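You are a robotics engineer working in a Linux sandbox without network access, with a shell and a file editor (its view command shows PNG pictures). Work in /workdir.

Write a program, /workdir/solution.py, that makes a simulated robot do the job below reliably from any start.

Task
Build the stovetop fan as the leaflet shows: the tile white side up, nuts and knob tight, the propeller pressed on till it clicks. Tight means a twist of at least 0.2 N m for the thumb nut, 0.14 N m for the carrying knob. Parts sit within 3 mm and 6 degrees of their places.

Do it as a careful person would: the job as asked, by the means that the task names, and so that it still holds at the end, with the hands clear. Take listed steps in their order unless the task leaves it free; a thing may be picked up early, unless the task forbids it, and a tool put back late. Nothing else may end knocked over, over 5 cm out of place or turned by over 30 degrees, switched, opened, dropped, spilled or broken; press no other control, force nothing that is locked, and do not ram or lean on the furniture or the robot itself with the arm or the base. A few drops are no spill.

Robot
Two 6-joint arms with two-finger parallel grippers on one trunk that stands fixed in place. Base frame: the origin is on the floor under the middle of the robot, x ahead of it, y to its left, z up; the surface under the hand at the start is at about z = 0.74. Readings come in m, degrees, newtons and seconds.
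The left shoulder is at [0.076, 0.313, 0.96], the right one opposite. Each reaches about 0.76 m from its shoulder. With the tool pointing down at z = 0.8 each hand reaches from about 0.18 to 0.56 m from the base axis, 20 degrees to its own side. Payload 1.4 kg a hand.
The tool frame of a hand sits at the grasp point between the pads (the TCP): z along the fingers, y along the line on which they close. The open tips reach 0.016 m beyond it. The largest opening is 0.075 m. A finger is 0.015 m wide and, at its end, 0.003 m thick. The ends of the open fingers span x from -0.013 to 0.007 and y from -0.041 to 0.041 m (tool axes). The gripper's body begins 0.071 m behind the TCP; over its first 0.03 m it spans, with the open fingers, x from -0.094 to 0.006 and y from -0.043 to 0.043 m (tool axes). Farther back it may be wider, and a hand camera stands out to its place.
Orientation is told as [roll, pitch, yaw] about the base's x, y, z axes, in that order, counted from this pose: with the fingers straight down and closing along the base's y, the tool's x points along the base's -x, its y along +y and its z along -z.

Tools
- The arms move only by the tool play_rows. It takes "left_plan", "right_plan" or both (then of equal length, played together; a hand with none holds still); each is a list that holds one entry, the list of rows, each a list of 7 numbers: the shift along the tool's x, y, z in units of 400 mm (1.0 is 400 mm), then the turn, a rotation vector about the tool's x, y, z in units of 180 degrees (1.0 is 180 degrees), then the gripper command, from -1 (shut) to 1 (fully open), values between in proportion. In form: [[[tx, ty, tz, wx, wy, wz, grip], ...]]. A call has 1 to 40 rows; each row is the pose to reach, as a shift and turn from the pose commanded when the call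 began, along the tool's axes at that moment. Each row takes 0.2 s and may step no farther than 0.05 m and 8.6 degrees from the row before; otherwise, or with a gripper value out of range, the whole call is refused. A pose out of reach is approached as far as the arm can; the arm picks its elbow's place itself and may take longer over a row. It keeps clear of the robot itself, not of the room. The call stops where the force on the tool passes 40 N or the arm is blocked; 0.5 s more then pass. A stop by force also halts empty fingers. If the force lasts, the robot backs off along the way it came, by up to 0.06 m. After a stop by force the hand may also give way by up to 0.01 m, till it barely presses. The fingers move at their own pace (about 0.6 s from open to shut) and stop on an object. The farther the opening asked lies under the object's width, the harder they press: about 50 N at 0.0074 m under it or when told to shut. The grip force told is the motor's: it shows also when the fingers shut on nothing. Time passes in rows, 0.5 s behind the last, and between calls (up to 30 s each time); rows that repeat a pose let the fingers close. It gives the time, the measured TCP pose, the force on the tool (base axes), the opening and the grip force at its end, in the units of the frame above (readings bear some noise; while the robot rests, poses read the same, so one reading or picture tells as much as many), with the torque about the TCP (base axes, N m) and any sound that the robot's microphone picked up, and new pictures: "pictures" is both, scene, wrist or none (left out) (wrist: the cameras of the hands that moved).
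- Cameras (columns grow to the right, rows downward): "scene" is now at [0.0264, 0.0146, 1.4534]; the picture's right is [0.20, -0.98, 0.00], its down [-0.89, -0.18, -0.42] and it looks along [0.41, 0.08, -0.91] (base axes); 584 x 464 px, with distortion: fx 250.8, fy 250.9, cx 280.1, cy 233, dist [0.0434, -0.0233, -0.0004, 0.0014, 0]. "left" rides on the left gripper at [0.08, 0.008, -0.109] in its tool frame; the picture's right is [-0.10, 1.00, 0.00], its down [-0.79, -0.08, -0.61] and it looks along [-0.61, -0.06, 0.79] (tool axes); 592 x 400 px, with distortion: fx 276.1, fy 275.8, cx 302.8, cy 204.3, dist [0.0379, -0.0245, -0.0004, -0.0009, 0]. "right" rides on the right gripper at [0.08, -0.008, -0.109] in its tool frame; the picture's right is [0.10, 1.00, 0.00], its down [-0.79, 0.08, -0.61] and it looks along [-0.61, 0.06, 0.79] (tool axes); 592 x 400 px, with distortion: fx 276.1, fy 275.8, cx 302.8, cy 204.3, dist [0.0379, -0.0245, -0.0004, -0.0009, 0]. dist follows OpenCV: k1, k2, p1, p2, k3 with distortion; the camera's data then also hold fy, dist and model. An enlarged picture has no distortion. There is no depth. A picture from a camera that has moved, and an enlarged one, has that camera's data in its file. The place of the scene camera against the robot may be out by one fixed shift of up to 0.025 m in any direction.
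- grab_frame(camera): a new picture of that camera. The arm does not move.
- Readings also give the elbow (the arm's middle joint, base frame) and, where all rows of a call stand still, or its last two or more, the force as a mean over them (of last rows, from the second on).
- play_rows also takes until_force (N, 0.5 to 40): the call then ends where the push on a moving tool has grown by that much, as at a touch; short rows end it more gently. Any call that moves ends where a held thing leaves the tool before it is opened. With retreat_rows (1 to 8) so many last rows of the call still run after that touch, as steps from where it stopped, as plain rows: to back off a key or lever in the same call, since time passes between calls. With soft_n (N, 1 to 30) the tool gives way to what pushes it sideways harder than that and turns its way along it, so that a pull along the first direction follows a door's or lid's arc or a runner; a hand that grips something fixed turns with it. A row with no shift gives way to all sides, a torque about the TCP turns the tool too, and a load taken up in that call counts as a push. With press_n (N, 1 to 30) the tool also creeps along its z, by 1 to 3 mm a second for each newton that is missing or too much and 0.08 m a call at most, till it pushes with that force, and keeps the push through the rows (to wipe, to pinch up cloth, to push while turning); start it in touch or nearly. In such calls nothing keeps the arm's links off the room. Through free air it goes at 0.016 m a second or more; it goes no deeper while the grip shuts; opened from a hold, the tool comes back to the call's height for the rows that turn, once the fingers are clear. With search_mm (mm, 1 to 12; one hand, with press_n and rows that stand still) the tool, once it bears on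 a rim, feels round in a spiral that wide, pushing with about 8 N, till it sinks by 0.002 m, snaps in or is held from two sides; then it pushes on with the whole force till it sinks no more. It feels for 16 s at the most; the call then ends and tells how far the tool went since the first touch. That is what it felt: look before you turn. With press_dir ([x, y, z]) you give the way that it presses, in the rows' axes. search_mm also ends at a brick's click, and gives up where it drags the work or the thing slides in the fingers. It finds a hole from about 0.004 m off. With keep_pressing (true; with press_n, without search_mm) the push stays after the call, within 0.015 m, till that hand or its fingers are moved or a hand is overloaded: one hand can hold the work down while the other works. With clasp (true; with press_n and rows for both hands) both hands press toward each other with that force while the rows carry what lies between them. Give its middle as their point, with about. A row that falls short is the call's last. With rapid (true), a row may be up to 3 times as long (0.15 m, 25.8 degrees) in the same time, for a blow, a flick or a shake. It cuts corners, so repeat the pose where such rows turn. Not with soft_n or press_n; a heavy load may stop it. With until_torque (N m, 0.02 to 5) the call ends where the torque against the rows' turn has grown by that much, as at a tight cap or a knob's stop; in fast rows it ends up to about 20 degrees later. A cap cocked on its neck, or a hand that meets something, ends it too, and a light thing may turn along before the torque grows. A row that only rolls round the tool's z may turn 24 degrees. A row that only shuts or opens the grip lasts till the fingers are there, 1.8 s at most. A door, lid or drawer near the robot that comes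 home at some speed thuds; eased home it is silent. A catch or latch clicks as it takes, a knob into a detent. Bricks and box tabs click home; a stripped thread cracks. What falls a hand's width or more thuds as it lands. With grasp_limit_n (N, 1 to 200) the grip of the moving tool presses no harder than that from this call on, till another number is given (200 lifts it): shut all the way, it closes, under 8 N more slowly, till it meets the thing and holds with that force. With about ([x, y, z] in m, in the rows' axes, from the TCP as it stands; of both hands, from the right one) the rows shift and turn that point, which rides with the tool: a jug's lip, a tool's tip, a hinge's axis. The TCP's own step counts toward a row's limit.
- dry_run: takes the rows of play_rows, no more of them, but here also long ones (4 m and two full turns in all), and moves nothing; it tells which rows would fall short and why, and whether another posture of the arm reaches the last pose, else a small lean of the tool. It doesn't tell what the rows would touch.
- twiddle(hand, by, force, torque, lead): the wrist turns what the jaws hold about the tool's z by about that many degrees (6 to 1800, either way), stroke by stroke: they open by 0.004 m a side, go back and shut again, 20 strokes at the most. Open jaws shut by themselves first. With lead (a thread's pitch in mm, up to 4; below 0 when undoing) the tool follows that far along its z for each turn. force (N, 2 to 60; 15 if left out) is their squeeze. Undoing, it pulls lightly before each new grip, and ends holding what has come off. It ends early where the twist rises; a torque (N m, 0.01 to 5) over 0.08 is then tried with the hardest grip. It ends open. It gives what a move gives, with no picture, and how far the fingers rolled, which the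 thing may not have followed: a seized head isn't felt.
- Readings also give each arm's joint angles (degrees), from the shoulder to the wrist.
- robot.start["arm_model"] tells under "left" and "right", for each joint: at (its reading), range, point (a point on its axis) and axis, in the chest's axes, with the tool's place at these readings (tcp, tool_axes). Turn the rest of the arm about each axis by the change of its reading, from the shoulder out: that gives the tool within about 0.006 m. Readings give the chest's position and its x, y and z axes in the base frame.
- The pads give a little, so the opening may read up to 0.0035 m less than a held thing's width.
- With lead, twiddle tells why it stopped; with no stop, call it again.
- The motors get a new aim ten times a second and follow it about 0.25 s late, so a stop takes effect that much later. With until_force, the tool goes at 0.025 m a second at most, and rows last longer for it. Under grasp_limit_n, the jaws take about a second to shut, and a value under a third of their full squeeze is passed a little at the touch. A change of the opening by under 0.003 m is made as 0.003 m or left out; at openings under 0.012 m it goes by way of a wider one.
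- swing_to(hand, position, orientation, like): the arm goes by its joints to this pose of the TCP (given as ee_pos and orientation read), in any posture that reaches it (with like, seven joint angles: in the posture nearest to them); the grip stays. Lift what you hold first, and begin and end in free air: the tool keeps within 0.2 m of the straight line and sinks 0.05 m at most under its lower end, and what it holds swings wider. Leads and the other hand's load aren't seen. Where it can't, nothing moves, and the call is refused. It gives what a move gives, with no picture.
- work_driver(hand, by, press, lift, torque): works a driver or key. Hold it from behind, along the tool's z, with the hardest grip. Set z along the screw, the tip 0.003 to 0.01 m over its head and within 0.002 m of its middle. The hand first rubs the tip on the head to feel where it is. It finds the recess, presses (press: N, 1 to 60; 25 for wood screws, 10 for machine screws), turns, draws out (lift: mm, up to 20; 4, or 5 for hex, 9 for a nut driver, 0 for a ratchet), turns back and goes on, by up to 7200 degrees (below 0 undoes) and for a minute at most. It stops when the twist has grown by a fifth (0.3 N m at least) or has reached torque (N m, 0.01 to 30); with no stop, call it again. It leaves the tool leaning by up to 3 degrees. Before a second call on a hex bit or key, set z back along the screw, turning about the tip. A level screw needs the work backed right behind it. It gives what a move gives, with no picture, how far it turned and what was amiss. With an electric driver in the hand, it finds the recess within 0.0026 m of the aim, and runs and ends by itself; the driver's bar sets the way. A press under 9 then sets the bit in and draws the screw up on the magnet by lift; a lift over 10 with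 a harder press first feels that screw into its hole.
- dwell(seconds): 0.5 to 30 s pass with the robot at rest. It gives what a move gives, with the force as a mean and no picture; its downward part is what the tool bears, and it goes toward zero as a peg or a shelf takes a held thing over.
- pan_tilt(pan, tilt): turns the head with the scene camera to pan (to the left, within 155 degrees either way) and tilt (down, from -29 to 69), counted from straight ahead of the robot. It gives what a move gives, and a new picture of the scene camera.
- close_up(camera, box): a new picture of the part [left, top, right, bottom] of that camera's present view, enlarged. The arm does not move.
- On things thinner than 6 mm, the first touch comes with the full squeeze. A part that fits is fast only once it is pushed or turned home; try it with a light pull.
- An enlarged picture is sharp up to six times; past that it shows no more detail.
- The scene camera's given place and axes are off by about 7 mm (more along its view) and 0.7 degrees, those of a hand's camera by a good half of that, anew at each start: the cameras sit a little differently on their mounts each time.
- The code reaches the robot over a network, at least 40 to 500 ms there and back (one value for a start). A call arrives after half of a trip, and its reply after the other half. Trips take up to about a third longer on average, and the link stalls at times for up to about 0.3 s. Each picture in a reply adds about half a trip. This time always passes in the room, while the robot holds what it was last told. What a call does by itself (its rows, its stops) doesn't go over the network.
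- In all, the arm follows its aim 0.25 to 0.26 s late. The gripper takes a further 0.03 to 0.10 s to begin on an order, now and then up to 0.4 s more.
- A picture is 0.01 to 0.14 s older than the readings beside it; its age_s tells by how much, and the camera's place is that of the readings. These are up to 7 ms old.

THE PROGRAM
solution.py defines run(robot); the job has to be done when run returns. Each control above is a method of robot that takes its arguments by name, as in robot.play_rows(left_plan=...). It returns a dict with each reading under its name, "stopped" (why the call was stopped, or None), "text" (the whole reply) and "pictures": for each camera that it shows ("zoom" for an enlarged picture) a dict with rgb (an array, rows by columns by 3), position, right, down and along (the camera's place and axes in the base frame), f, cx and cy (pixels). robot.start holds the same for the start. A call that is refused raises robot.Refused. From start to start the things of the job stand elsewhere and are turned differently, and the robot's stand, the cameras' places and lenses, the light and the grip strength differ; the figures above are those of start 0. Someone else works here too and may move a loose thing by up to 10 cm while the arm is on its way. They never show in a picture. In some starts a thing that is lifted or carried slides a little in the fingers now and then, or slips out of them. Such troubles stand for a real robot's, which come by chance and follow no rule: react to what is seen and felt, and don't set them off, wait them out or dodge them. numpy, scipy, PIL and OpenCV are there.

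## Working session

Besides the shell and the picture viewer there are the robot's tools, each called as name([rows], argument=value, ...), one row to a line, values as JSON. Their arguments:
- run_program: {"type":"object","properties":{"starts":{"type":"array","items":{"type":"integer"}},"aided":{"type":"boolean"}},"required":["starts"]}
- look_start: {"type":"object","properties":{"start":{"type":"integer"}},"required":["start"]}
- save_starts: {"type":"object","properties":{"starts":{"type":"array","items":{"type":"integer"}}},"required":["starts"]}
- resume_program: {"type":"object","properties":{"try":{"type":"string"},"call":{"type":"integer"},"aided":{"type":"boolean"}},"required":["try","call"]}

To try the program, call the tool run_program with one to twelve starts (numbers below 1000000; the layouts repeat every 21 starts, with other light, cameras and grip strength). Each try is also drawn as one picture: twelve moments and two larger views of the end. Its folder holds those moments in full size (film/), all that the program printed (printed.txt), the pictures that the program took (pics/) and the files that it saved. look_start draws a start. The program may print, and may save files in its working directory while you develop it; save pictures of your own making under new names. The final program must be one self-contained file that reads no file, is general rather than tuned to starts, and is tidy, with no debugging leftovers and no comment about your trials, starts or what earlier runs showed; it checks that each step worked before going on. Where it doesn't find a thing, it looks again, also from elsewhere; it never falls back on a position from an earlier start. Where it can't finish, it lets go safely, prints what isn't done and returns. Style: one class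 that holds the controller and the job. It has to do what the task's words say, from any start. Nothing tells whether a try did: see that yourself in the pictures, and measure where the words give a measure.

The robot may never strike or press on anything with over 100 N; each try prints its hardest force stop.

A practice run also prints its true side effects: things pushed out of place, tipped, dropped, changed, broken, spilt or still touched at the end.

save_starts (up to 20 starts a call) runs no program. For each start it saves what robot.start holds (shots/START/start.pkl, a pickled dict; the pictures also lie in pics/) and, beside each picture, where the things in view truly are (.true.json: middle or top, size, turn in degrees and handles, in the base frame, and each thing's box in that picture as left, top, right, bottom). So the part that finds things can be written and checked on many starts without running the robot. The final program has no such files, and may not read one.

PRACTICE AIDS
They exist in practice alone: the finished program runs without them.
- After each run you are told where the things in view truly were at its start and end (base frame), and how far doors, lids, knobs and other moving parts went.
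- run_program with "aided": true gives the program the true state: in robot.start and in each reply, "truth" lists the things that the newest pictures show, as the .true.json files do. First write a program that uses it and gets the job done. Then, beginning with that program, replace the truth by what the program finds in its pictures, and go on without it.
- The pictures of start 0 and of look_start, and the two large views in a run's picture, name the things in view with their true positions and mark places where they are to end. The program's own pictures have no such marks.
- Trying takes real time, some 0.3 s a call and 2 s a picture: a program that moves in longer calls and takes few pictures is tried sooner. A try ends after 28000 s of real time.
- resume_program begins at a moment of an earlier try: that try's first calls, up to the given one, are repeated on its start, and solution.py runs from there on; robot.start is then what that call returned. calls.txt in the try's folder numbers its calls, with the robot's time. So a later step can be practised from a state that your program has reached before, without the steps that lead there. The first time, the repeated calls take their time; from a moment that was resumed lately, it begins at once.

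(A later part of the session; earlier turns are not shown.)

```bash
cd /workdir; cat src/d_vision.py src/e_arms.py src/f_gripper.py
```

```text
# ---------------------------------------------------------------- seeing

def camera_pose(raw):
    pose = shift(*np.asarray(raw["position"]) * 1000)
    pose[:3, :3] = Rotation.from_matrix(np.array([raw["right"], raw["down"], raw["along"]], float).T).as_matrix()
    return pose


def make_picture(raw):
    """A picture without distortion, with its camera's pose."""
    rgb, f = np.ascontiguousarray(raw["rgb"]), raw["f"]
    if "dist" in raw:
        lens = np.array([[f, 0, raw["cx"]], [0, raw["fy"], raw["cy"]], [0, 0, 1]])
        ideal = np.array([[f, 0, raw["cx"]], [0, f, raw["cy"]], [0, 0, 1]])
        maps = cv2.initUndistortRectifyMap(lens, np.asarray(raw["dist"], float), None, ideal,
                                           rgb.shape[1::-1], cv2.CV_32FC1)
        rgb = cv2.remap(rgb, *maps, cv2.INTER_CUBIC, borderMode=cv2.BORDER_REPLICATE)
    return {"image": cv2.GaussianBlur(rgb.astype(np.float32), (0, 0), .8), "pose": camera_pose(raw), "f": f,
            "centre": np.array([raw["cx"], raw["cy"]]), "size": np.array(rgb.shape[1::-1])}


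def project(picture, points):
    local = apply(inv(picture["pose"]), points)
    depth = np.maximum(local[..., 2], 1.0)
    return picture["centre"] + picture["f"] * local[..., :2] / depth[..., None], depth


def sight_line(picture, pixel):
    local = np.r_[(np.asarray(pixel) - picture["centre"]) / picture["f"], 1]
    return unit(picture["pose"][:3, :3] @ local)


def visible_edges(shape, pose, picture, blockers=()):
    """The shape's edge points that the picture should show, with their outward image normals."""
    eye = apply(inv(pose), picture["pose"][:3, 3])
    view = unit(eye - shape["point"])
    facing1, facing2 = np.sum(view * shape["face1"], 1), np.sum(view * shape["face2"], 1)
    outline = (facing1 > 0) != (facing2 > 0)
    k = np.flatnonzero(outline | ((facing1 > 0) & (shape["crease"] > 0)))
    world = apply(pose, shape["point"][k])
    pixel, depth = project(picture, world)
    keep = (depth > 20) & np.all((pixel > 3) & (pixel < picture["size"] - 4), 1)
    keep[keep] = ~hidden(shape["point"][k[keep]], eye, shape["solids"], -.2)
    keep[keep] = ~hidden(world[keep], picture["pose"][:3, 3], blockers, 1.0)
    k, world, pixel, depth = k[keep], world[keep], pixel[keep], depth[keep]
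    along = project(picture, world + .1 * shape["tangent"][k] @ pose[:3, :3].T)[0] - pixel
    normal = unit(along[:, ::-1] * [1, -1])
    out = np.where(outline[k, None], shape["face1"][k] + shape["face2"][k], shape["face2"][k])
    outward = project(picture, world + .1 * out @ pose[:3, :3].T)[0] - pixel
    normal *= np.where(np.sum(normal * outward, 1) < 0, -1, 1)[:, None]
    foreshortening = np.minimum(1, np.linalg.norm(along, axis=1) * depth / (.1 * picture["f"]))
    weight = shape["weight"][k] * foreshortening * np.where(outline[k], 1, shape["crease"][k])
    return {"index": k, "point": shape["point"][k], "pixel": pixel, "normal": normal,
            "scale": picture["f"] / depth, "weight": weight, "outline": outline[k],
            "cue": shape["cue"][k] * outline[k, None]}


def edge_candidates(picture, edges, reach):
    """The strongest colour steps within reach (pixels) across each edge point: offsets and merits."""
    offsets = np.arange(-int(reach) - 2, int(reach) + 3, dtype=float)
    normal, profile = edges["normal"], 0
    for aside in (-3, -1.5, 0, 1.5, 3):
        spots = (edges["pixel"] + aside * normal[:, ::-1] * [1, -1])[:, None] + offsets[:, None] * normal[:, None]
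        profile = profile + cv2.remap(picture["image"], spots.astype(np.float32), None, cv2.INTER_LINEAR,
                                      borderMode=cv2.BORDER_REPLICATE) / 5
    step = np.linalg.norm(profile[:, 2:] - profile[:, :-2], axis=2)
    logs = np.log(profile + 12)
    against = np.einsum("nkc,nc->nk", logs[:, 2:] - logs[:, :-2], edges["cue"])[:, 1:-1] > .004
    left, middle, right = step[:, :-2], step[:, 1:-1], step[:, 2:]
    contrast = middle / (profile[:, 2:-2].mean(2) + 40)
    merit = contrast ** 2 / (contrast ** 2 + .07 ** 2) * (1 + np.minimum(contrast, 1)) / 2
    merit *= (middle >= left) & (middle > right) & ~against
    where = offsets[2:-2] + np.clip(.5 * (right - left) / np.maximum(2 * middle - left - right, 1e-6), -.5, .5)
    best = np.argsort(-merit, 1)[:, :4]
    return np.take_along_axis(where, best, 1), np.take_along_axis(merit, best, 1)


def match_edges(edges, pixel, spread):
    """How far across each edge its likely candidate lies, and how sure that is."""
    gaps = edges["offset"] - np.sum((pixel - edges["pixel"]) * edges["normal"], 1)[:, None]
    odds = edges["merit"] ** 1.5 * np.exp(-.5 * (gaps / spread[:, None]) ** 2)
    total = odds.sum(1)
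    return np.sum(odds * gaps, 1) / (total + 1e-12), total / (total + .06)


def edge_jacobian(picture, pose, edges):
    """How the edge points move across their edges (pixels) with a twist of the pose."""
    to_camera = inv(picture["pose"]) @ pose
    local = apply(to_camera, edges["point"])
    normal = edges["normal"]
    pull = np.c_[normal, -np.sum(normal * local[:, :2], 1) / local[:, 2]] * (picture["f"] / local[:, 2:])
    pull = pull @ to_camera[:3, :3]
    return np.c_[pull, np.cross(edges["point"], pull) * np.pi / 180]


def leeway(spreads, frame=np.eye(4)):
    """The stiffness that holds a fit at its expected pose: the spreads tell how far a frame that
    rides on the shape may shift and turn along its own axes."""
    axes = frame[:3, :3].T
    lever = axes @ np.cross(np.eye(3), frame[:3, 3]).T * np.pi / 180
    scaled = np.block([[axes, lever], [np.zeros((3, 3)), axes]]) / np.asarray(spreads, float)[:, None]
    return scaled.T @ scaled


def fit_pose(shape, pose, pictures, stiffness, blockers=(), reach=3.0, expected=None):
    """Draws the shape's edges onto those in the pictures. Gives the pose and the share of edges found."""
    expected = pose if expected is None else expected
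    quality = 0.0
    for spread in (reach / 2, reach / 4, reach / 8, 0, 0):
        seen = []
        for picture in pictures:
            edges = visible_edges(shape, pose, picture, blockers)
            if len(edges["index"]) >= 6:
                edges["spread"] = np.hypot(.6, max(spread, .15) * edges["scale"])
                edges["offset"], edges["merit"] = edge_candidates(picture, edges, 2 + 2.2 * edges["spread"].max())
                seen.append((picture, edges))
        if not seen:
            return pose, 0.0
        for _ in range(4):
            matrix, vector = stiffness.copy(), stiffness @ to_twist(inv(pose) @ expected)
            found = total = 0.0
            for picture, edges in seen:
                gap, trust = match_edges(edges, project(picture, apply(pose, edges["point"]))[0], edges["spread"])
                jacobian = edge_jacobian(picture, pose, edges)
                weight = .4 * trust * edges["weight"] / edges["spread"] ** 2
                matrix += jacobian.T @ (jacobian * weight[:, None])
                vector += jacobian.T @ (gap * weight)
                found += trust @ edges["weight"]
                total += edges["weight"].sum()
            pose = pose @ from_twist(np.linalg.solve(matrix, vector))
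            quality = found / (total + 3)
    return pose, quality


def slide_scores(shape, pose, picture, blockers, reach):
    """How well the shape's edges meet the picture's for shifts across the view of up to reach."""
    edges = visible_edges(shape, pose, picture, blockers)
    if len(edges["index"]) < 6:
        return []
    keep = np.unique(np.linspace(0, len(edges["index"]) - 1, 160).astype(int))
    edges = {name: value[keep] for name, value in edges.items()}
    scale = np.median(edges["scale"])
    stride = int(np.clip(round(reach * scale / 14), 2, 6))
    if ("slopes", stride) not in picture:
        logs = np.log(cv2.GaussianBlur(picture["image"], (0, 0), .55 * stride) + 25) * stride ** .7
        picture["slopes", stride] = np.stack([np.gradient(logs, axis=1), np.gradient(logs, axis=0)], 2)
    count = int(reach * scale / stride) + 1
    line = np.arange(-count, count + 1) * stride
    spots = np.rint(edges["pixel"]).astype(int)
    columns = np.clip(spots[:, 0, None, None] + line[None, None, :], 0, picture["size"][0] - 1)
    rows = np.clip(spots[:, 1, None, None] + line[None, :, None], 0, picture["size"][1] - 1)
    slopes = picture["slopes", stride][rows, columns]
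    normal = edges["normal"].astype(np.float32)[:, None, None, :, None]
    across = (slopes * normal).sum(3)
    along = (slopes * normal[:, :, :, ::-1] * np.float32([[1], [-1]])).sum(3)
    strength = np.maximum(0, np.linalg.norm(across, axis=3) - 1.5 * np.linalg.norm(along, axis=3))
    strength *= np.einsum("nrcj,nj->nrc", across, edges["cue"]) < .003
    scores = np.tensordot(edges["weight"], strength / (strength + .05), 1) / (edges["weight"].sum() + 3)
    peaks = np.argwhere(scores >= cv2.dilate(scores, np.ones((3, 3))))
    peaks = sorted(peaks, key=lambda peak: -scores[tuple(peak)])[:3]
    axes = picture["pose"][:3, :2]
    return [(scores[r, c], shift(*axes @ line[[c, r]] / scale) @ pose) for r, c in peaks]


def search_pose(shape, guesses, pictures, stiffness, blockers=(), reach=10.0, tries=4, level=None):
    """Finds the shape near one of the guessed poses: gives its pose and the share of edges found.
    With a level, the shape is expected at that height."""
    starts = [start for guess in guesses for start in slide_scores(shape, guess, pictures[0], blockers, reach)]
    starts.sort(key=lambda start: -start[0])
    fits = []
    for _, pose in starts[:tries]:
        if level is not None:
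            ray = pose[:3, 3] - pictures[0]["pose"][:3, 3]
            pose = shift(*ray * (level - pose[2, 3]) / min(ray[2], -1)) @ pose
        fits.append(fit_pose(shape, pose, pictures, stiffness, blockers))
    return max(fits, key=lambda fit: fit[1], default=(guesses[0], 0.0))


# ---------------------------------------------------------------- the table seen from above

MAP_CORNER = np.array([880, 640])
MAP_POINTS = np.dstack([*(MAP_CORNER[:, None, None] - np.mgrid[:680, :1280]), np.full((680, 1280), TABLE + 10)])


def table_map(pictures):
    """The pictures as one map, a pixel a millimetre, of red over green, green over blue and
    brightness, each counted from the table's colour."""
    colours = np.zeros(MAP_POINTS.shape, np.float32)
    for picture in pictures:
        pixels = project(picture, MAP_POINTS)[0].astype(np.float32)
        inside = np.all((pixels > 1) & (pixels < picture["size"] - 2), 2)
        colours[inside] = cv2.remap(picture["image"], pixels, None, cv2.INTER_LINEAR)[inside]
    logs = np.log(colours + 10)
    logs -= np.median(logs[200:, 200:-200][colours[200:, 200:-200].any(2)], 0)
    return np.dstack([logs[..., 0] - logs[..., 1], logs[..., 1] - logs[..., 2], logs[..., 1]])


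def largest_patch(mask):
    """The convex outline, in pixels, of a mask's largest patch."""
    outlines = cv2.findContours(mask.astype(np.uint8), cv2.RETR_EXTERNAL, cv2.CHAIN_APPROX_SIMPLE)[0]
    return cv2.convexHull(max(outlines, key=cv2.contourArea))[:, 0] if outlines else np.zeros((1, 2), np.int32)


def colour_spots(chart, allowed, colour, spread, size, count):
    """The points of the map round which a patch of that size best shows the colour."""
    likeness = np.exp(-.5 * np.sum(((chart - colour) / spread) ** 2, 2)) * allowed * (chart[..., 0] > .12)
    score = cv2.GaussianBlur(likeness.astype(np.float32), (0, 0), size / 3)
    spots = []
    for _ in range(count):
        row, column = np.unravel_index(np.argmax(score), score.shape)
        if score[row, column] > .04:
            spots.append((MAP_POINTS[row, column], score[row, column]))
        cv2.circle(score, (int(column), int(row)), int(size), 0, -1)
    return spots


def map_pixels(points, eye):
    """Where points show on the map that is made from pictures taken at the eye."""
    rays = points - eye
    flat = eye[:2] + rays[:, :2] * ((TABLE + 10 - eye[2]) / rays[:, 2:])
    return np.rint(MAP_CORNER - flat)[:, ::-1].astype(np.int32)
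# ---------------------------------------------------------------- the arms

SIDES = {"left": 1, "right": -1}
LOWEST = np.array([-145, -85, 5, -84, 6, -112])
HIGHEST = np.array([170, 115, 170, 84, 174, 112])
SCATTER = np.array([.09, .3, .13, .13, .09, .1])    # how far from the intended angle each joint stops
STIFFNESS = np.radians([80, 80, 80, 10, 10, 10])    # N m for each degree that a joint is short of its command
DOWN = turn(Y, 180)
OPEN = 75.0


def shoulder(side):
    return np.array([60, 300 * SIDES[side], 960.0])


def links(side, q):
    """The poses of upper arm, forearm, wrist, hand and tool at these joint angles."""
    sign = SIDES[side]
    upper = shift(*shoulder(side)) @ turn(Z, -sign * q[0]) @ shift(20) @ turn(Y, q[1])
    fore = upper @ shift(z=264) @ turn(Y, q[2] - 90)
    wrist = fore @ shift(245, 0, 60) @ turn(Y, q[3])
    hand = wrist @ shift(74) @ turn(Z, sign * (q[4] - 90))
    return upper, fore, wrist, hand, hand @ turn(X, -sign * q[5]) @ turn(Y, 90) @ shift(44, 0, 166.3)


def forward(side, q):
    return links(side, q)[-1]


def inverse(side, tool):
    """The joint angles for a pose of the tool; a pose too far away gives a straight elbow."""
    sign = SIDES[side]
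    hand = apply(tool, [-44, 0, -166.3]) - shoulder(side)
    axes = turn(Z, -heading(hand)) @ tool
    pitch = heading([axes[0, 2], -axes[2, 2]])
    swing = np.degrees(np.arcsin(np.clip(axes[1, 2], -1, 1)))
    roll = heading((turn(Z, -swing) @ turn(Y, -pitch) @ axes)[1:3, 1])
    out = np.hypot(*hand[:2]) - 20 - 74 * np.cos(np.radians(pitch))
    up = hand[2] + 74 * np.sin(np.radians(pitch))
    upper, fore = 264, np.hypot(245, 60)
    bend = np.arccos(np.clip((out ** 2 + up ** 2 - upper ** 2 - fore ** 2) / (2 * upper * fore), -1, 1))
    lean = heading([up, out]) - heading([upper + fore * np.cos(bend), fore * np.sin(bend)])
    elbow = np.degrees(bend) + heading([245, 60])
    return np.array([-sign * heading(hand), lean, elbow, pitch - lean - elbow + 90, 90 + sign * swing, -sign * roll])


def joint_margin(q):
    """How many degrees the joints are from their limits; for the elbow, 2 mm of reach count as a degree."""
    reach = 258 * (np.cos(np.radians(5.1)) - np.cos(np.radians(q[2] - 13.8) / 2))
    return min(np.min(q - LOWEST), np.min(HIGHEST - q), q[2] - 24, reach)


def play(q):
    """How far each joint trails its command, by friction; the wrist's grows with the weight on it."""
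    return np.array([.43, 1.45, .9, .72 + .65 * abs(np.sin(np.radians(q[1:4].sum()))), .78, .82])


def within_limits(q):
    return np.clip(q, np.maximum(LOWEST, [-180, -180, 18, -180, 0, -180]), HIGHEST)


def pointing(azimuth, tilt, lean=0.0):
    """A tool that points down, tilted toward the azimuth, with its camera on the other side."""
    return turn(Z, azimuth) @ turn(Y, -tilt) @ turn(X, lean) @ DOWN


def read_pose(reply, side):
    pose = shift(*np.asarray(reply[side + "_ee_pos"]) * 1000)
    pose[:3, :3] = Rotation.from_euler("xyz", reply[side + "_orientation"], degrees=True).as_matrix()
    return pose @ DOWN


def jacobian(side, q, point):
    """How a point of the tool shifts and turns along the tool's axes for a degree of each joint."""
    back = inv(forward(side, q) @ shift(*point))
    return np.array([to_twist(back @ forward(side, q + step / 10) @ shift(*point)) * 10 for step in np.eye(6)]).T
# ---------------------------------------------------------------- the gripper

FINGER = np.array([[16, -4.3, 2.8], [-11.2, -28.7, 7.6], [-30, -45.6, 15.4], [-40, -60, 19.7],
                   [-47, -90, 22.5], [-58, -90, 25]])    # along the tool's z: the far edge's x, the thickness
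FLAT = 7.0    # the x of the fingers' flat side, which faces the camera
TIP = np.array([FLAT, 0, 16])
BODY = np.array([[-44, 0, -115, 54], [-44, 0, -160, 46], [30, 0, -125, 18], [55, 0, -122, 18], [85, 0, -115, 24],
                 *[[x, y, -80, 12] for x in (-88, -66, -44, -22, 0) for y in (-37, -12, 12, 37)]], float)


def both_fingers(shape, opening):
    one = moved(shape, shift(y=opening / 2))
    return union(one, moved(one, np.diag([1.0, -1, 1, 1])))


def finger_outline(opening):
    """The edges of the fingers that the hand's own camera sees."""
    def line(a, b, face1, face2, count, weight=1):
        return edge_points(np.linspace(a, b, count + 2)[1:-1], unit(np.subtract(b, a)), face1, face2, weight, DARK)

    tip, heel = (FLAT, 0, 16), (-4.3, 0, 16)
    outer = [(FLAT, 2.8, 16), (FLAT, 7.6, -11.2), (FLAT, 21.7, -45)]
    inner = [heel, (-18.4, .1, 0), (-45.6, 2, -30)]
    return both_fingers(union(line(tip, outer[0], X, Z, 3, 4), line(tip, heel, -Y, Z, 5),
                              *[line(a, b, X, Y, 18) for a, b in zip(outer, outer[1:])],
                              *[line(a, b, -Y, -X, 16) for a, b in zip(inner, inner[1:])]), opening)


FINGER_SOLIDS = union(*[hull([(x, y, z) for z, far, thick in FINGER[k:k + 2] for x in (far, FLAT) for y in (0, thick)])
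                        for k in range(len(FINGER) - 1)])


def gripper_shape(opening):
    return union(both_fingers(FINGER_SOLIDS, opening), solid(rectangle(-94, 6, -43, 43), -200, -71),
                 solid(rectangle(6, 100, -20, 20), -135, -112))


def finger_points():
    points = []
    for z in np.linspace(16, -58, 12):
        far, thick = (np.interp(-z, -FINGER[:, 0], FINGER[:, k]) for k in (1, 2))
        points += [(x, y, z, 0) for x in np.linspace(far, FLAT, int((FLAT - far) / 12) + 2) for y in (0, thick)]
    return np.array(points)


FINGER_POINTS = finger_points()


def gripper_balls(opening):
    """Balls (x, y, z, radius) that stand for the gripper where room is checked."""
    finger = FINGER_POINTS + [0, opening / 2, 0, 0]
    return np.r_[finger, finger * [1, -1, 1, 1], BODY]


def part_balls(shape, pose):
    points = apply(pose, shape["point"][::max(1, len(shape["point"]) // 150)])
    return np.c_[points, np.zeros(len(points))]


def arm_balls(side, q, tool_balls):
    """The balls of the forearm, the wrist and the tool in the base frame."""
    _, fore, wrist, hand, tool = links(side, q)
    centres = [*apply(fore, [[x, 0, 60] for x in (90, 140, 190)]), wrist[:3, 3], hand[:3, 3]]
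    return np.r_[np.c_[centres, np.full(5, 45)], np.c_[apply(tool, tool_balls[:, :3]), tool_balls[:, 3]]]


def pack(solids):
    """The solids' planes in one array, with the row at which each solid begins."""
    return np.concatenate(solids), np.cumsum([0] + [len(planes) for planes in solids[:-1]])


def clearance(balls, packed):
    planes, starts = packed
    distances = np.maximum.reduceat(planes[:, :3] @ balls[:, :3].T + planes[:, 3:], starts)
    return float(np.min(distances - balls[:, 3]))


def gap(balls, others):
    return float(np.min(cdist(balls[:, :3], others[:, :3]) - balls[:, 3:] - others[:, 3]))


TABLE_TOP = np.array([[0, 0, 1, -TABLE]])
TRUNK = union(solid(rectangle(-90, 176, -460, 460), TABLE, 864), solid(circle(25, -40), TABLE, 1600),
              *[solid(circle(55, *shoulder(side)[:2]), TABLE, 990) for side in SIDES])


def leaflet_solids(outline):
    """The room that the leaflet takes, from its outline on the map: it leans back from its near edge."""
    corners = [(x + back, y, TABLE + up) for x, y in outline for back, up in ((0, 0), (50, 350))]
    return hull(np.array(corners))["solids"]
```

```bash
cd /workdir; cat src/k_motion.py src/l_looking.py
```

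```text
SEEN = .45    # the share of a part's edges that must be found
SITE = standing(345, 20, -45)    # the fan is built here, facing the right arm
ABEAM = standing(345, 20, 5)    # and turned between the arms for the propeller
SPOTS = np.array([(x, y) for x in range(260, 541, 40) for y in range(-480, 481, 40)
                  if 270 < np.hypot(x - 60, abs(y) - 300) < 545], float)    # where parts may be put down
DOUBTS = np.r_[np.tile([1.5, 1.5, 1.5, 2.5, 2.5, 4], 2), 15, 15, 15, .5, .5, .5]
FAN_ROOM = moved(union(solid(rectangle(-85, 85, -97, 60), 0, 115), solid(square(45), 0, 210)), SITE)["solids"]
THREAD, PITCH = 6.0, 1.0    # how far over its seat a nut or the knob meets the thread, and how far a turn takes it
SWEEP_STEP = 5
RESISTING = .21    # N m: above the twist that the wrist reads on a free thread
PRESS = 12.0    # N: what keeps the fan from turning on the table
TILTS = (0, 10, 20, 30, 35, 40, 45, 50, 55, 60, 70)


def descent(sweep):
    """How far one stroke along these poses takes a part down its thread."""
    return SWEEP_STEP * (len(sweep) - 1) / 360 * PITCH


class Setback(Exception):
    """A move or a look did not work out."""


class FanBuilder:
    """Holds the controller and the job."""

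    def __init__(self, robot):
        self.robot = robot
        self.random = np.random.default_rng(0)
        self.arms = {side: SimpleNamespace(side=side, offsets=np.zeros(6), opening=OPEN, load=None, looks=1,
                                           sag=np.zeros(6), moves=np.full(6, 2), strain=np.zeros(6)) for side in SIDES}
        self.front, self.rear = self.arms["right"], self.arms["left"]
        self.note(robot.start)
        self.cameras = {name: make_picture(raw) for name, raw in robot.start["pictures"].items()}
        for side, arm in self.arms.items():
            arm.aim = arm.q
            arm.mount = arm.told_mount = inv(arm.read) @ self.cameras[side]["pose"]
        self.head_error, self.head_doubt = np.eye(4), 20
        self.head = SimpleNamespace(side="scene")
        self.views, self.places, self.seats, self.viewers = [], [], {}, []
        self.parts = [SimpleNamespace(name=name, kind=kind, shape=kind.shape, pose=None, hand=None, fitted=False,
                                      height=THREAD, twist=0)
                      for name, kind in KINDS.items() for _ in range(2 if name in ("spacer", "nut") else 1)]
        self.foot, _, self.block, *_ = self.parts
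        self.clutter, self.ground = [np.array([[0, 0, 1, -TABLE - 120]])], None

    # ------------------------------------------------------------ moving

    def call(self, tool, **arguments):
        reply = getattr(self.robot, tool)(**arguments)
        self.note(reply)
        return reply

    def note(self, reply):
        for side, arm in self.arms.items():
            if side + "_ee_pos" in reply:
                arm.read = read_pose(reply, side)
                arm.q = inverse(side, arm.read)
                arm.width = reply[side + "_width"] * 1000
                arm.force, arm.torque = np.array(reply[side + "_ft_force"]), np.array(reply[side + "_wrist_torque"])

    def tool(self, arm, q=None):
        """Where the tool truly is at these joint readings."""
        q = arm.q if q is None else q
        return forward(arm.side, q + arm.offsets)

    def joints(self, arm, pose):
        """The joint readings at which the tool is truly at this pose."""
        return inverse(arm.side, pose) - arm.offsets

    def rows(self, arm, aims, openings):
        back = inv(forward(arm.side, arm.aim))
        return [[*map(float, to_twist(back @ forward(arm.side, aim)) / np.repeat([400, 180], 3)), opening / OPEN * 2 - 1]
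                for aim, opening in zip(aims, openings)]

    def send(self, arm, aims, openings=None, **options):
        """Commands these joint angles, one set a row. Gives the reason if the arm was stopped."""
        openings = [arm.opening] * len(aims) if openings is None else openings
        for k in range(0, len(aims), 40):
            plan = {arm.side + "_plan": [self.rows(arm, aims[k:k + 40], openings[k:k + 40])]}
            reply = self.call("play_rows", **plan, **options)
            arm.aim, arm.opening = aims[k:k + 40][-1], openings[k:k + 40][-1]
            if any("out of reach" in name for name in reply):
                self.anchor(arm)
                return "out of reach"
            if reply["stopped"]:
                arm.aim = arm.q
                return reply["stopped"]
        return None

    def insist(self, arm, aims, openings=None):
        reason = self.send(arm, aims, openings)
        if reason:
            raise Setback(f"the {arm.side} arm was stopped: {reason}")

    def lead(self, arm, path, pace, last=None, aim=None):
        """The aims that take the joints along a path in spite of their friction and sag."""
        def steps(a, b, share):
            twist = to_twist(inv(forward(arm.side, a)) @ forward(arm.side, b))
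            size = max(np.linalg.norm(twist[:3]) / 40, np.linalg.norm(twist[3:]) / 7, np.abs(b - a).max() / 6)
            return int(size / share) + 1

        last, aims = (arm.q, [arm.aim]) if last is None else (last, [aim])
        for q in path:
            ahead = play(q) * np.sign(q - last) * (np.abs(q - last) > .02) - arm.sag + arm.strain
            for aim in within_limits(np.linspace(last, q, steps(last, q, pace) + 1)[1:] + ahead):
                aims += list(np.linspace(aims[-1], aim, steps(aims[-1], aim, 1) + 1)[1:])
            last = q
        return aims[1:]

    def follow(self, arm, path, pace=.7, free=True):
        """Moves along a path of joint angles. What a move in free air ends off tells the sag."""
        start, before, aims = arm.q, [arm.q, *path][-2], self.lead(arm, path, pace)
        self.insist(arm, aims + [aims[-1]] * 2 + [within_limits(path[-1] - arm.sag + arm.strain)])
        if free and joint_margin(path[-1]) > 2 and path[-1][2] > 55:
            telling = (np.abs(path[-1] - before) > .2) | (np.abs(path[-1] - start) < .02)
            arm.moves = np.minimum(arm.moves, 1 if np.abs(path[-1] - start).max() > 25 else 2) + telling
            arm.sag = np.clip(arm.sag + (arm.q - path[-1]) * telling / np.maximum(arm.moves, 1), -3.5, 3.5)

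    def line(self, arm, start, goal):
        twist = to_twist(inv(start) @ goal)
        count = int(max(np.linalg.norm(twist[:3]) / 15, np.linalg.norm(twist[3:]) / 8)) + 1
        return [self.joints(arm, blend(start, goal, (k + 1) / count)) for k in range(count)]

    def slide(self, arm, goal, pace=.4, free=True):
        """Moves the tool along a straight line."""
        self.follow(arm, self.line(arm, self.tool(arm), goal), pace, free)

    def nudge(self, arm, goal, point, weights, free=True, movable=1):
        """A small correction with those joints that do more good than their scatter does harm. The
        weights tell how much shifts and turns at that point of the tool matter, in the base's axes."""
        now = self.tool(arm) @ shift(*point)
        axes = weights @ np.kron(np.eye(2), now[:3, :3])
        error = axes @ to_twist(inv(now) @ goal @ shift(*point))
        effect = axes @ jacobian(arm.side, arm.q + arm.offsets, point) * movable
        choices = []
        for used in list(map(np.array, itertools.product((False, True), repeat=6)))[1:]:
            step = np.linalg.lstsq(effect * used, error, rcond=None)[0] * used
            choices.append((np.sum((error - effect @ step) ** 2) + np.sum((effect * used * SCATTER) ** 2), step))
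        self.follow(arm, [arm.q + min(choices, key=lambda choice: choice[0])[1]], .4, free)

    def bear(self, arm, force, point):
        """From its next move on, the arm aims beyond its path so as to push with that force at a point of its tool."""
        levers = jacobian(arm.side, arm.q + arm.offsets, point)[:3].T * 180 / np.pi / 1000
        arm.strain = levers @ (force @ self.tool(arm)[:3, :3]) / STIFFNESS

    def grip(self, arm, opening):
        self.send(arm, [arm.aim], [opening])

    def ease(self, arm):
        """Takes the strain off the arm."""
        arm.strain = np.zeros(6)
        self.send(arm, self.lead(arm, [arm.q], 1))

    def let_go(self, arm, opening):
        self.ease(arm)
        self.grip(arm, opening)

    def obstacles(self, without=(), margin=0, more=()):
        """The table and, grown by the margin, what stands on it."""
        solids = [*TRUNK["solids"], *self.clutter, *more]
        for part in self.parts:
            if part.pose is not None and part.hand is None and not any(part is other for other in without):
                solids += [planes @ inv(part.pose) for planes in part.shape["solids"]]
        return pack([TABLE_TOP] + [planes - [0, 0, 0, margin] for planes in solids])

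    def other(self, arm):
        return self.rear if arm is self.front else self.front

    def balls(self, arm):
        balls = gripper_balls(max(arm.width, arm.opening))
        return balls if arm.load is None else np.r_[balls, part_balls(arm.load.shape, arm.load.in_hand)]

    def room(self, arm):
        """A function that tells how much room the arm would have at given joint angles."""
        other, balls, obstacles = self.other(arm), self.balls(arm), self.obstacles()
        others = arm_balls(other.side, other.q + other.offsets, self.balls(other))

        def room_at(q):
            placed = arm_balls(arm.side, q + arm.offsets, balls)
            return min(clearance(placed, obstacles), gap(placed, others) - 45)

        return room_at

    def route(self, arm, start, goal):
        """Joint angles by way of which the arm gets from start to goal without touching anything."""
        room = self.room(arm)
        ends = [(end, room(end) - 2) for end in (start, goal)]

        def is_free(path, spare):
            for a, b in zip(path, path[1:]):
                for q in np.linspace(a, b, int(np.abs(b - a).max() / 2.5) + 2):
                    if room(q) < min(spare, *(least + spare / 50 * np.abs(q - end).max() for end, least in ends)):
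                        return False
            return True

        for attempt in range(400):
            vias = []
            for end in (start, goal):
                up, back = self.random.random(2) * min(250, 6 * attempt) * (.3 if attempt % 3 == 2 else 1)
                tool = forward(arm.side, end)
                inward = unit((shoulder(arm.side) - tool[:3, 3]) * [1, 1, 0])
                aside = self.random.normal(0, np.clip(attempt - 30, 0, 50), 3)
                vias.append(within_limits(inverse(arm.side, shift(*Z * up + inward * back / 2 + aside) @ tool)))
            if attempt > 60 and attempt % 2:
                vias.insert(1, within_limits(np.mean(vias, 0) + self.random.normal(0, 20, 6)))
            if is_free([start, *vias, goal], np.interp(attempt, (80, 300), (22, 3))):
                return [*vias, goal] if attempt else [goal]
        raise Setback(f"the {arm.side} arm finds no free way")

    def travel(self, arm, goal):
        self.follow(arm, self.route(arm, arm.q, self.joints(arm, goal)), .5 if arm.load else .8)

    def anchor(self, arm):
        """In free air: commands the present pose anew, so that the command is known again."""
        pose = forward(arm.side, arm.q)
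        orientation = Rotation.from_matrix((pose @ DOWN)[:3, :3]).as_euler("xyz", degrees=True)
        arm.aim = arm.q
        try:
            self.call("swing_to", hand=arm.side, position=list(pose[:3, 3] / 1000), orientation=list(orientation))
        except self.robot.Refused:
            pass

    def park(self, arm):
        sign = SIDES[arm.side]
        goal = shift(170, 490 * sign, 950) @ pointing(60 * sign, 10)
        if np.abs(self.joints(arm, goal) - arm.q).max() > 8:
            self.travel(arm, goal)
    # ------------------------------------------------------------ looking

    def camera(self, name):
        """That camera's whole view as it is now, without a new picture."""
        if name == "scene":
            return dict(self.cameras[name], pose=self.cameras[name]["pose"] @ self.head_error)
        return dict(self.cameras[name], pose=self.tool(self.arms[name]) @ self.arms[name].mount)

    def zoom(self, name, points, margin):
        """An enlarged picture of these points and of a margin round them."""
        view = self.camera(name)
        pixels, depth = project(view, points)
        size, spare = view["size"], (margin * view["f"] / depth)[:, None]
        low, high = np.clip((pixels - spare).min(0), 0, size), np.clip((pixels + spare).max(0), 0, size)
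        half = size * np.clip(np.max((high - low) / size), 1 / 6, .98) / 2
        middle = np.clip((low + high) / 2, half, size - half)
        reply = self.call("close_up", camera=name, box=[int(v) for v in (*(middle - half), *(middle + half))])
        picture = make_picture(reply["pictures"]["zoom"])
        if name in self.arms:    # the camera's given pose tells the joint angles with less noise than the readings
            arm = self.arms[name]
            arm.looks += 1
            arm.told_mount = blend(arm.told_mount, inv(arm.read) @ picture["pose"], 1 / min(arm.looks, 12))
            arm.q = inverse(name, picture["pose"] @ inv(arm.told_mount))
        return dict(picture, pose=self.camera(name)["pose"])

    def blockers(self, without=()):
        """The solids that may hide something."""
        solids = TRUNK["solids"][:1]
        for arm in self.arms.values():
            solids += moved(gripper_shape(arm.width), self.tool(arm))["solids"][:-1]
        for part in self.parts:
            if part.pose is not None and not any(part is other for other in without):
                pose = part.pose if part.hand is None else self.tool(part.hand) @ part.in_hand
                solids += [planes @ inv(pose) for planes in part.shape["solids"]]
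        return solids

    def find_mount(self, arm):
        """Finds where the hand's camera truly sits from the outline of the fingers."""
        for azimuth in (0, -30, 30):
            self.travel(arm, shift(200, 300 * SIDES[arm.side], 950) @ pointing(azimuth, 10))
            self.grip(arm, 50)
            outline, tool = finger_outline(arm.width), self.tool(arm)
            picture = self.zoom(arm.side, apply(tool, outline["point"]), 10)
            guesses = [tool @ shift(*arm.mount[:3, 2] * depth) for depth in range(-18, 19, 6)]
            pose, quality = search_pose(outline, guesses, [picture], leeway([8, 8, 8, .15, .15, .15]), reach=12)
            if quality > .6:
                arm.mount = inv(pose) @ picture["pose"]
                return
        raise Setback(f"the {arm.side} camera does not show the fingers")

    def viewpoint(self, arm, point, swing, tilt, nearest):
        """A free pose from which the hand's camera looks at the point, or None."""
        room, azimuth = self.room(arm), heading(point - shoulder(arm.side)) + swing
        for distance, more in itertools.product(np.arange(nearest, 420, 30), (0, 10, 20, 30)):
            pose = shift(*point) @ pointing(azimuth, tilt + more) @ shift(*-apply(arm.mount, [0, 0, distance]))
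            q = self.joints(arm, pose)
            if joint_margin(q) > 2 and room(q) > 30:
                return pose
        return None

    def survey(self):
        """Parks the arms and finds the parts and the leaflet with the scene camera."""
        for arm in self.arms.values():
            self.park(arm)
        corners = [[[x + dx, y + dy, TABLE] for dx in (0, 340) for dy in (0, 320)]
                   for x in (200, 540) for y in range(-640, 640, 320)]
        chart = table_map([self.zoom("scene", np.array(points), 8) for points in corners])
        ground = cv2.fillConvexPoly(np.zeros(chart.shape[:2], np.uint8), largest_patch(chart[..., 0] < .1), 1)
        sheet = largest_patch((chart[..., 0] > .12) & (chart[..., 2] > .2) & (ground > 0))
        self.clutter = []
        if cv2.contourArea(sheet) > 100 ** 2:
            cv2.fillConvexPoly(ground, sheet, 0)
            self.clutter = leaflet_solids(MAP_CORNER - sheet[:, ::-1])
        self.ground = cv2.erode(ground, np.ones((9, 9)))
        before = [part.pose for part in self.parts]
        for part in self.parts:
            part.pose = part.pose if part.fitted else None
        for part in self.parts:
            if not part.fitted or part is self.foot and not self.sight(part, "scene", 8):
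                part.pose = self.spot(part, "scene", chart)
        for part in self.parts:    # what does not show now may be hidden where it last was
            found = [other.pose[:2, 3] for other in self.parts if other.pose is not None and other.name == part.name]
            for pose, other in zip(before, self.parts):
                if part.pose is None and pose is not None and other.name == part.name:
                    part.pose = pose if all(np.linalg.norm(pose[:2, 3] - spot) > 15 for spot in found) else None

    def search(self, part):
        """Looks for a part with the hands' cameras, over one stretch of the table after another."""
        for arm in self.arms.values():
            self.park(self.other(arm))
            for x, y in ((420, 60), (620, 130), (620, 380), (380, 330)):
                point = np.array([x, y * SIDES[arm.side], TABLE])
                tool = self.viewpoint(arm, point, 0, 10, 330)
                if tool is not None:
                    self.travel(arm, tool)
                    part.pose = self.spot(part, arm.side, table_map([self.zoom(arm.side, point[None], 400)]))
                    if part.pose is not None:
                        return
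        raise Setback(f"the {part.name} is not to be seen")

    def spot(self, part, name, chart):
        """Tries the likeliest patches of that camera's map for the part: gives its pose, or None."""
        kind, eye, best = part.kind, self.camera(name)["pose"][:3, 3], (.42 if name == "scene" else .55, None)
        taken = np.zeros_like(self.ground)
        for other in self.parts:
            if other is not part and other.pose is not None:
                cv2.fillConvexPoly(taken, cv2.convexHull(map_pixels(apply(other.pose, other.shape["point"]), eye)), 1)
        allowed = self.ground > cv2.dilate(taken, np.ones((7, 7)))
        for point, _ in colour_spots(chart, allowed, kind.colour, kind.spread, kind.size, 4):
            point = eye + (point - eye) * (TABLE + kind.middle[2] - eye[2]) / (point[2] - eye[2])
            picture = self.zoom(name, point[None], kind.size + 20)
            guesses = [shift(*point) @ turn(Z, yaw) @ shift(*-kind.middle)
                       for yaw in np.arange(0, max(kind.period, 1), 8 if kind.size > 50 else 12)]
            pose, quality = search_pose(part.shape, guesses, [picture], leeway([50, 50, self.head_doubt, .5, .5, 10]),
                                        self.blockers([part]), reach=8 + kind.size / 4, tries=8, level=TABLE)
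            best = max(best, (quality, pose), key=lambda fit: fit[0])
            if quality > .66:
                break
        return best[1]

    def sight(self, part, name, reach, stiffness=None):
        """Looks at a standing part and notes its pose. Gives the picture if the part showed in it."""
        picture = self.zoom(name, apply(part.pose, part.shape["point"]), reach + 3)
        stiffness = leeway([30, 30, 2.5, .7, .7, 10 if part.kind.period else .01]) if stiffness is None else stiffness
        yaws = np.linspace(-1, 1, 2 * int(reach / 8) + 1) * reach / 3 if part.kind.period and reach >= 8 else [0]
        guesses = [part.pose @ turn(Z, yaw) for yaw in yaws]
        pose, quality = search_pose(part.shape, guesses, [picture], stiffness, self.blockers([part]), reach, 5,
                                    part.pose[2, 3])
        if quality < SEEN:
            return None
        part.pose = pose
        return picture

    def approach(self, part, arm, reach):
        """Looks at the part that the hand is about to take; if it is not there, it counts as lost."""
        picture = self.sight(part, arm.side, reach)
        if picture is None:
            part.pose = None
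            raise Setback(f"the {part.name} is not where it was")
        return picture

    def find_front(self, block):
        """Only its pocket tells the block's front from its back: looks for that till it is sure."""
        arms = sorted(self.arms.values(), key=lambda arm: np.linalg.norm(block.pose[:3, 3] - shoulder(arm.side)))
        evidence = 0
        for arm, swing in itertools.product(arms, (0, -40, 40)):
            tool = self.viewpoint(arm, apply(block.pose, block.kind.middle), swing, 10, 200)
            if tool is not None and abs(evidence) < 8:
                self.park(self.other(arm))
                self.travel(arm, tool)
                picture = self.approach(block, arm, 22)
                for sign, yaw in ((1, 0), (-1, 180)):
                    evidence += sign * pocket_evidence(block.shape, block.pose @ turn(Z, yaw), picture, self.blockers([block]))
        block.pose = block.pose @ turn(Z, 180 * (evidence < 0))

    def calibrate(self):
        """Looks at the foot with all cameras, and works out by how much the joint readings and the
        scene camera's given pose are off."""
        foot, place = self.foot, len(self.places)
        free = leeway([50, 50, 50, 5, 5, 10])
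        if self.sight(foot, "scene", 15, leeway([50, 50, 50, 1, 1, 10])):
            self.views.append((place, None, self.cameras["scene"]["pose"], inv(self.camera("scene")["pose"]) @ foot.pose))
        self.places.append(foot.pose[:, :])
        self.adjust()
        for arm in self.arms.values():
            seen = 0
            for swing, tilt in ((0, 0), (-40, 0), (40, 0), (0, 25), (-30, 20), (30, 20)):
                pose = self.viewpoint(arm, apply(foot.pose, foot.kind.middle), swing, tilt, 240)
                if pose is None or seen >= (2 if place else 4):
                    continue
                self.travel(arm, pose)
                if self.sight(foot, arm.side, 12 if seen or place else 45, free):
                    self.views.append((place, arm, arm.q, inv(self.camera(arm.side)["pose"]) @ foot.pose))
                    self.adjust()
                    seen += 1
            self.park(arm)

    def adjust(self):
        """Fits the joints' offsets, the scene camera's error and the foot's places to all views."""
        def unpack(values):
            self.arms["left"].offsets, self.arms["right"].offsets = values[:6], values[6:12]
            self.head_error = from_twist(values[12:18])
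            return [standing(*place) for place in values[18:].reshape(-1, 3)]

        def misfit(values):
            places, misses = unpack(values), [values[:18] / DOUBTS]
            for place, arm, reading, seen in self.views:
                camera = reading @ self.head_error if arm is None else self.tool(arm, reading) @ arm.mount
                spread = [1.5, 1.5, 4, 1, 1, .4] if arm is None else [1, 1, 1, .35, .35, .3]
                misses.append(to_twist(inv(places[place]) @ camera @ seen) / spread)
            return np.concatenate(misses)

        guess = np.r_[np.zeros(18), np.ravel([[*pose[:2, 3], heading(pose[:3, 0])] for pose in self.places])]
        self.places = unpack(least_squares(misfit, guess, loss="soft_l1", f_scale=2).x)
        self.foot.pose, self.head_doubt = self.places[-1], 4
```

```bash
cd /workdir; cat src/m_handling.py
```

```text
    # ------------------------------------------------------------ picking up and putting down

    def resting(self, part):
        """The pose of a loose part, level and, unless it lies on the fan, on the table."""
        x, y, _ = apply(inv(self.foot.pose), part.pose[:3, 3])
        on_fan = self.foot.fitted and part is not self.foot and abs(x) < 75 and -87 < y < 50
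        return upright(part.pose, max(part.pose[2, 3], TABLE + 8) if on_fan else TABLE)

    def efforts(self, part, pose, ways, spare, opening, obstacles=None):
        """Yields those ways to grip the part that have room at this pose, and how awkward they are."""
        on_fan = [self.foot] if pose[2, 3] > TABLE + 4 else []
        obstacles, balls = obstacles or self.obstacles([part, *on_fan], 7), gripper_balls(opening)
        near = pack([planes @ inv(place) for shape, place in [(part.shape, pose), *[(fan.shape, fan.pose) for fan in on_fan]]
                     for planes in shape["solids"]])
        for way in ways:
            arm, hold = self.arms[way.side], pose @ grasp(part.kind, way)
            q = self.joints(arm, hold)
            if joint_margin(q) <= spare:
                continue
            over = self.joints(arm, backed(hold) if on_fan else shift(z=15) @ backed(hold))
            margin = min(joint_margin(q), joint_margin(over) + 3)
            if margin > spare:
                placed, raised = (arm_balls(arm.side, angles + arm.offsets, balls) for angles in (q, over))
                if clearance(np.r_[placed, raised], obstacles) > 1.5 and clearance(placed, near) > 1.5:
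                    yield way, abs(way.tilt) + 2 * max(0, 20 - margin) + abs(q[5]) / 8 + abs(q[4] - 90) / 8

    def usable(self, part, pose, ways, spare=4, choice=25, opening=None, obstacles=None):
        """Those ways to grip the part that have room at this pose, the easiest first."""
        rated = dict(self.efforts(part, pose, ways, spare, opening or part.kind.opening, obstacles))
        return [way for way in sorted(rated, key=rated.get) if rated[way] < min(rated.values()) + choice]

    def grips(self, part, obstacles=None):
        """The few easiest ways in which each hand can grip the part where it stands."""
        return [way for side in SIDES
                for way in self.usable(part, self.resting(part), self.ways(part, TILTS, [side]), obstacles=obstacles)[:4]]

    def ways(self, part, tilts=TILTS, sides=SIDES):
        return [Way(side, azimuth, tilt) for side in sides for azimuth in part.kind.azimuths for tilt in tilts]

    def in_site(self, part, pose):
        """Whether the part would be in the way of the fan or of the hand in front of it, or be boxed in by the fan."""
        x, y, _ = apply(inv(SITE) @ pose, part.shape["point"][::8]).T
        if np.any((np.abs(x) < 100) & (y > -230) & (y < 95)):
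            return True
        return np.hypot(x, y).min() < 200 and not any(self.efforts(
            part, pose, self.ways(part, (20, 35, 0)), 8, part.kind.opening, self.obstacles(self.parts, 7, FAN_ROOM)))

    def is_vacant(self, part, pose, keep_clear):
        """Whether the part can stand at this pose, clear of the other parts, of some points and of the building site."""
        points = apply(pose, part.shape["point"][::8])[:, :2]
        others = [apply(other.pose, other.shape["point"][::8]) for other in self.parts
                  if other is not part and other.pose is not None and other.hand is None]
        return (all(cdist(points, other[:, :2]).min() > 35 for other in [*others, *keep_clear])
                and (part is self.foot or not self.in_site(part, pose)))

    def plan_hop(self, part, ways, wanted=None, keep_clear=()):
        """One of the ways to grip the part, and a place to put it from which it can be gripped as
        wanted, or at least more easily than now."""
        @functools.cache
        def worth(x, y, yaw):
            pose = standing(x, y, yaw)
            if not self.is_vacant(part, pose, keep_clear):
                return 0
            return 2 if wanted is None or any(self.efforts(part, pose, wanted, 14, part.kind.opening)) else 1

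        spots = sorted(SPOTS, key=lambda spot: np.linalg.norm(spot - part.pose[:2, 3]))
        best = (-np.inf, None, None)
        for spot, way in itertools.product(spots, ways):
            outward = heading(spot - shoulder(way.side)[:2]) - way.azimuth
            for swing in (0, -20, 20, -40, 40, -60, 60, -80, 80):
                pose = standing(*spot, outward + swing)
                merit = worth(*spot, (outward + swing) * bool(part.kind.period))
                score = self.random.random() * 30 - np.linalg.norm(spot - [400, 0]) / 5 + abs(swing) / 4
                if (merit == 2 or merit and score > best[0]) and self.usable(part, pose, [way], 8):
                    if merit == 2:
                        return way, pose
                    best = (score, way, pose)
        if best[1] is None:
            raise Setback(f"there is no place to put the {part.name}")
        return best[1:]

    def hop(self, part, wanted=None, keep_clear=()):
        """Moves a part on the table toward where it can be gripped as wanted."""
        ways = self.grips(part)
        if ways:
            way, pose = self.plan_hop(part, ways, wanted, keep_clear)
            self.pick(part, way)
            self.put(part, pose)
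        elif keep_clear:
            raise Setback(f"no hand can take the {part.name}")
        else:
            self.make_reachable(part)

    def make_reachable(self, part):
        """For a part that no hand can grip: moves aside what is in the way, or draws the part nearer."""
        others = [other for other in self.parts if other is not part and not other.fitted and other.pose is not None]
        pose, choices = self.resting(part), []
        courses = [(self.arms[way.side], [pose @ grasp(part.kind, way), shift(z=15) @ backed(pose @ grasp(part.kind, way))],
                    gripper_balls(part.kind.opening)) for way in self.grips(part, self.obstacles([part, *others], 7))]
        for arm, tools, balls in courses or self.drags(part):
            swept = np.concatenate([arm_balls(arm.side, inverse(arm.side, tool), balls) for tool in tools])
            blockers = [other for other in others if clearance(swept, pack(moved(other.shape, other.pose)["solids"])) < 10]
            choices.append((sum(other.kind.size for other in blockers), blockers, swept, arm, tools))
        if not choices:
            raise Setback(f"no hand can reach the {part.name}")
        _, blockers, swept, arm, tools = min(choices, key=lambda choice: choice[0])
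        if blockers:
            self.hop(blockers[0], None, [swept[swept[:, 2] - swept[:, 3] < TABLE + 110]])
        else:
            self.draw_nearer(part, arm, tools)

    def drags(self, part):
        """Yields the ways to draw the part nearer, with the shut fingers sloping over its far edge: the
        arm, the poses of its tool, and the balls of all that moves."""
        pose, points = self.resting(part), part.shape["point"]
        crown = apply(pose, points[np.abs(points[:, 2] - part.kind.top) < 2])
        middle = apply(pose, [*part.kind.grip[:2], part.kind.top])
        for arm, swing, roll, tilt in itertools.product(self.arms.values(), (0, -20, 20), (90, -90), (52, 58)):
            frame = standing(*middle[:2], heading(middle - shoulder(arm.side)) + swing, middle[2])
            along, across, _ = apply(inv(frame), crown).T
            edge = along[np.abs(across) < 8].max(initial=0)
            tool = frame @ shift(edge + 8, 0, -1.5) @ pointing(0, tilt) @ turn(Z, roll) @ shift(z=-TIP[2])
            tools = [shift(*-frame[:3, 0] * distance) @ tool for distance in (0, 35, 70)]
            if all(joint_margin(self.joints(arm, tool)) > 2 for tool in tools):
                yield arm, tools, np.r_[gripper_balls(0), part_balls(part.shape, inv(tool) @ pose)]

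    def draw_nearer(self, part, arm, tools):
        """Presses the shut fingers lightly on the far edge of the part and draws it along the table."""
        believed, way = part.pose[:3, 3], (tools[-1] - tools[0])[:3, 3]
        self.park(self.other(arm))
        self.grip(arm, 0)
        for move, up, reach in ((self.travel, 40, 22), (self.slide, 12, 6)):
            move(arm, shift(*part.pose[:3, 3] - believed + up * Z) @ tools[0])
            self.approach(part, arm, reach)
        tool = shift(*part.pose[:3, 3] - believed) @ tools[0]
        self.slide(arm, tool, .2, False)
        self.bear(arm, -3.5 * Z, [0, 0, TIP[2]])
        self.slide(arm, tool, .2, False)
        self.slide(arm, shift(*way) @ tool, .15, False)
        self.ease(arm)
        self.slide(arm, shift(z=40) @ self.tool(arm))
        part.pose = shift(*way) @ part.pose
        self.approach(part, arm, 25)

    def fetch(self, part, wanted):
        """Gets the part into a hand in one of the wanted ways, with regrips on the table as needed."""
        if part.pose is None:
            self.search(part)
        if part is self.block:
            self.find_front(part)
        for _ in range(7):
            ways = self.usable(part, self.resting(part), wanted, 8)
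            if ways:
                self.pick(part, ways[0])
                return ways[0]
            self.hop(part, wanted)
        raise Setback(f"the {part.name} does not come to lie as needed")

    def pick(self, part, way):
        arm, kind = self.arms[way.side], part.kind
        hold = grasp(kind, way)
        self.park(self.other(arm))
        self.grip(arm, kind.opening)
        self.travel(arm, shift(z=15) @ backed(part.pose @ hold))
        self.approach(part, arm, 22)
        self.slide(arm, backed(upright(part.pose) @ hold))
        self.approach(part, arm, 6)
        self.slide(arm, upright(part.pose) @ hold, free=False)
        for attempt in range(8):
            if not self.sight(part, arm.side, 3):
                raise Setback(f"the {part.name} is not between the fingers")
            goal = upright(part.pose) @ hold
            miss = (apply(goal, kind.pad) - apply(self.tool(arm), kind.pad)) * [1, 1, 2]
            if np.linalg.norm(miss) < 1.8 + attempt / 5 + kind.size / 100:
                break
            self.nudge(arm, goal, kind.pad, np.diag([1, 1, 2, .7, .7, .7]), False)
        self.grip(arm, 0)
        part.in_hand, part.hold = centred(inv(self.tool(arm)) @ upright(part.pose), hold), hold
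        part.hand, part.way, part.width, part.clarity, part.fitted, arm.load = arm, way, arm.width, .8, False, part
        self.inspect(arm)
        arm.bare_sag, arm.moves = arm.sag, np.full(6, 0 if kind.size > 50 else 2)
        self.slide(arm, shift(z=40) @ self.tool(arm) @ shift(z=-10))
        self.inspect(arm)

    def inspect(self, arm, picture=None, strict=True):
        """Checks that the hand holds its part, and finds how it sits between the fingers."""
        part = arm.load
        if arm.width < 3 or strict and not part.kind.width - 5 < arm.width < part.kind.widest + 2.5:
            raise Setback(f"the fingers do not hold the {part.name}")
        picture = picture or self.zoom(arm.side, apply(self.tool(arm) @ part.in_hand, part.shape["point"]), 6)
        pad = self.tool(arm) @ shift(*part.kind.pad)
        pose, expected = self.tool(arm) @ part.in_hand, self.tool(arm) @ centred(part.in_hand, part.hold)
        known = ([picture], leeway([4, .4, 4, .7, 4, 1], inv(pose) @ pad), self.blockers([part]))
        found, quality = fit_pose(part.shape, pose, *known, 1, expected)
        if quality < part.clarity - .1:
            guesses = [pad @ turn(Y, angle) @ inv(pad) @ pose for angle in range(-20, 21, 5)]
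            other, merit = max(fit_pose(part.shape, pose, *known, 3, expected), search_pose(part.shape, guesses, *known),
                               key=lambda fit: fit[1])
            if merit > quality + .04:
                found, quality = other, merit
        if quality >= SEEN:
            part.in_hand, part.clarity = inv(self.tool(arm)) @ found, quality
        elif strict:
            raise Setback(f"the {part.name} does not show between the fingers")

    def put(self, part, pose):
        """Stands the held part on the table."""
        arm = part.hand
        self.travel(arm, shift(z=30) @ pose @ inv(part.in_hand))
        self.inspect(arm, strict=False)
        self.slide(arm, shift(z=6) @ pose @ inv(part.in_hand))
        self.slide(arm, shift(z=-4) @ pose @ inv(part.in_hand), .1, False)
        self.release(arm, part.kind.opening)
        part.pose, part.fitted = upright(part.pose, TABLE), False
        self.withdraw(arm)
        self.approach(part, arm, 10)

    def release(self, arm, opening):
        part = arm.load
        part.pose, part.hand, part.fitted, arm.load = self.tool(arm) @ part.in_hand, None, True, None
        arm.sag = arm.bare_sag
        self.let_go(arm, opening)

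    def withdraw(self, arm):
        self.slide(arm, backed(self.tool(arm)))

    def set_up_foot(self):
        """Clears the building site and stands the foot on it."""
        for part in self.parts[1:] * 3:
            if part.pose is not None and self.in_site(part, self.resting(part)):
                self.hop(part)
        self.fetch(self.foot, self.usable(self.foot, SITE, self.ways(self.foot), 8, 100))
        self.put(self.foot, SITE)
        self.calibrate()
        self.foot.fitted = True
```

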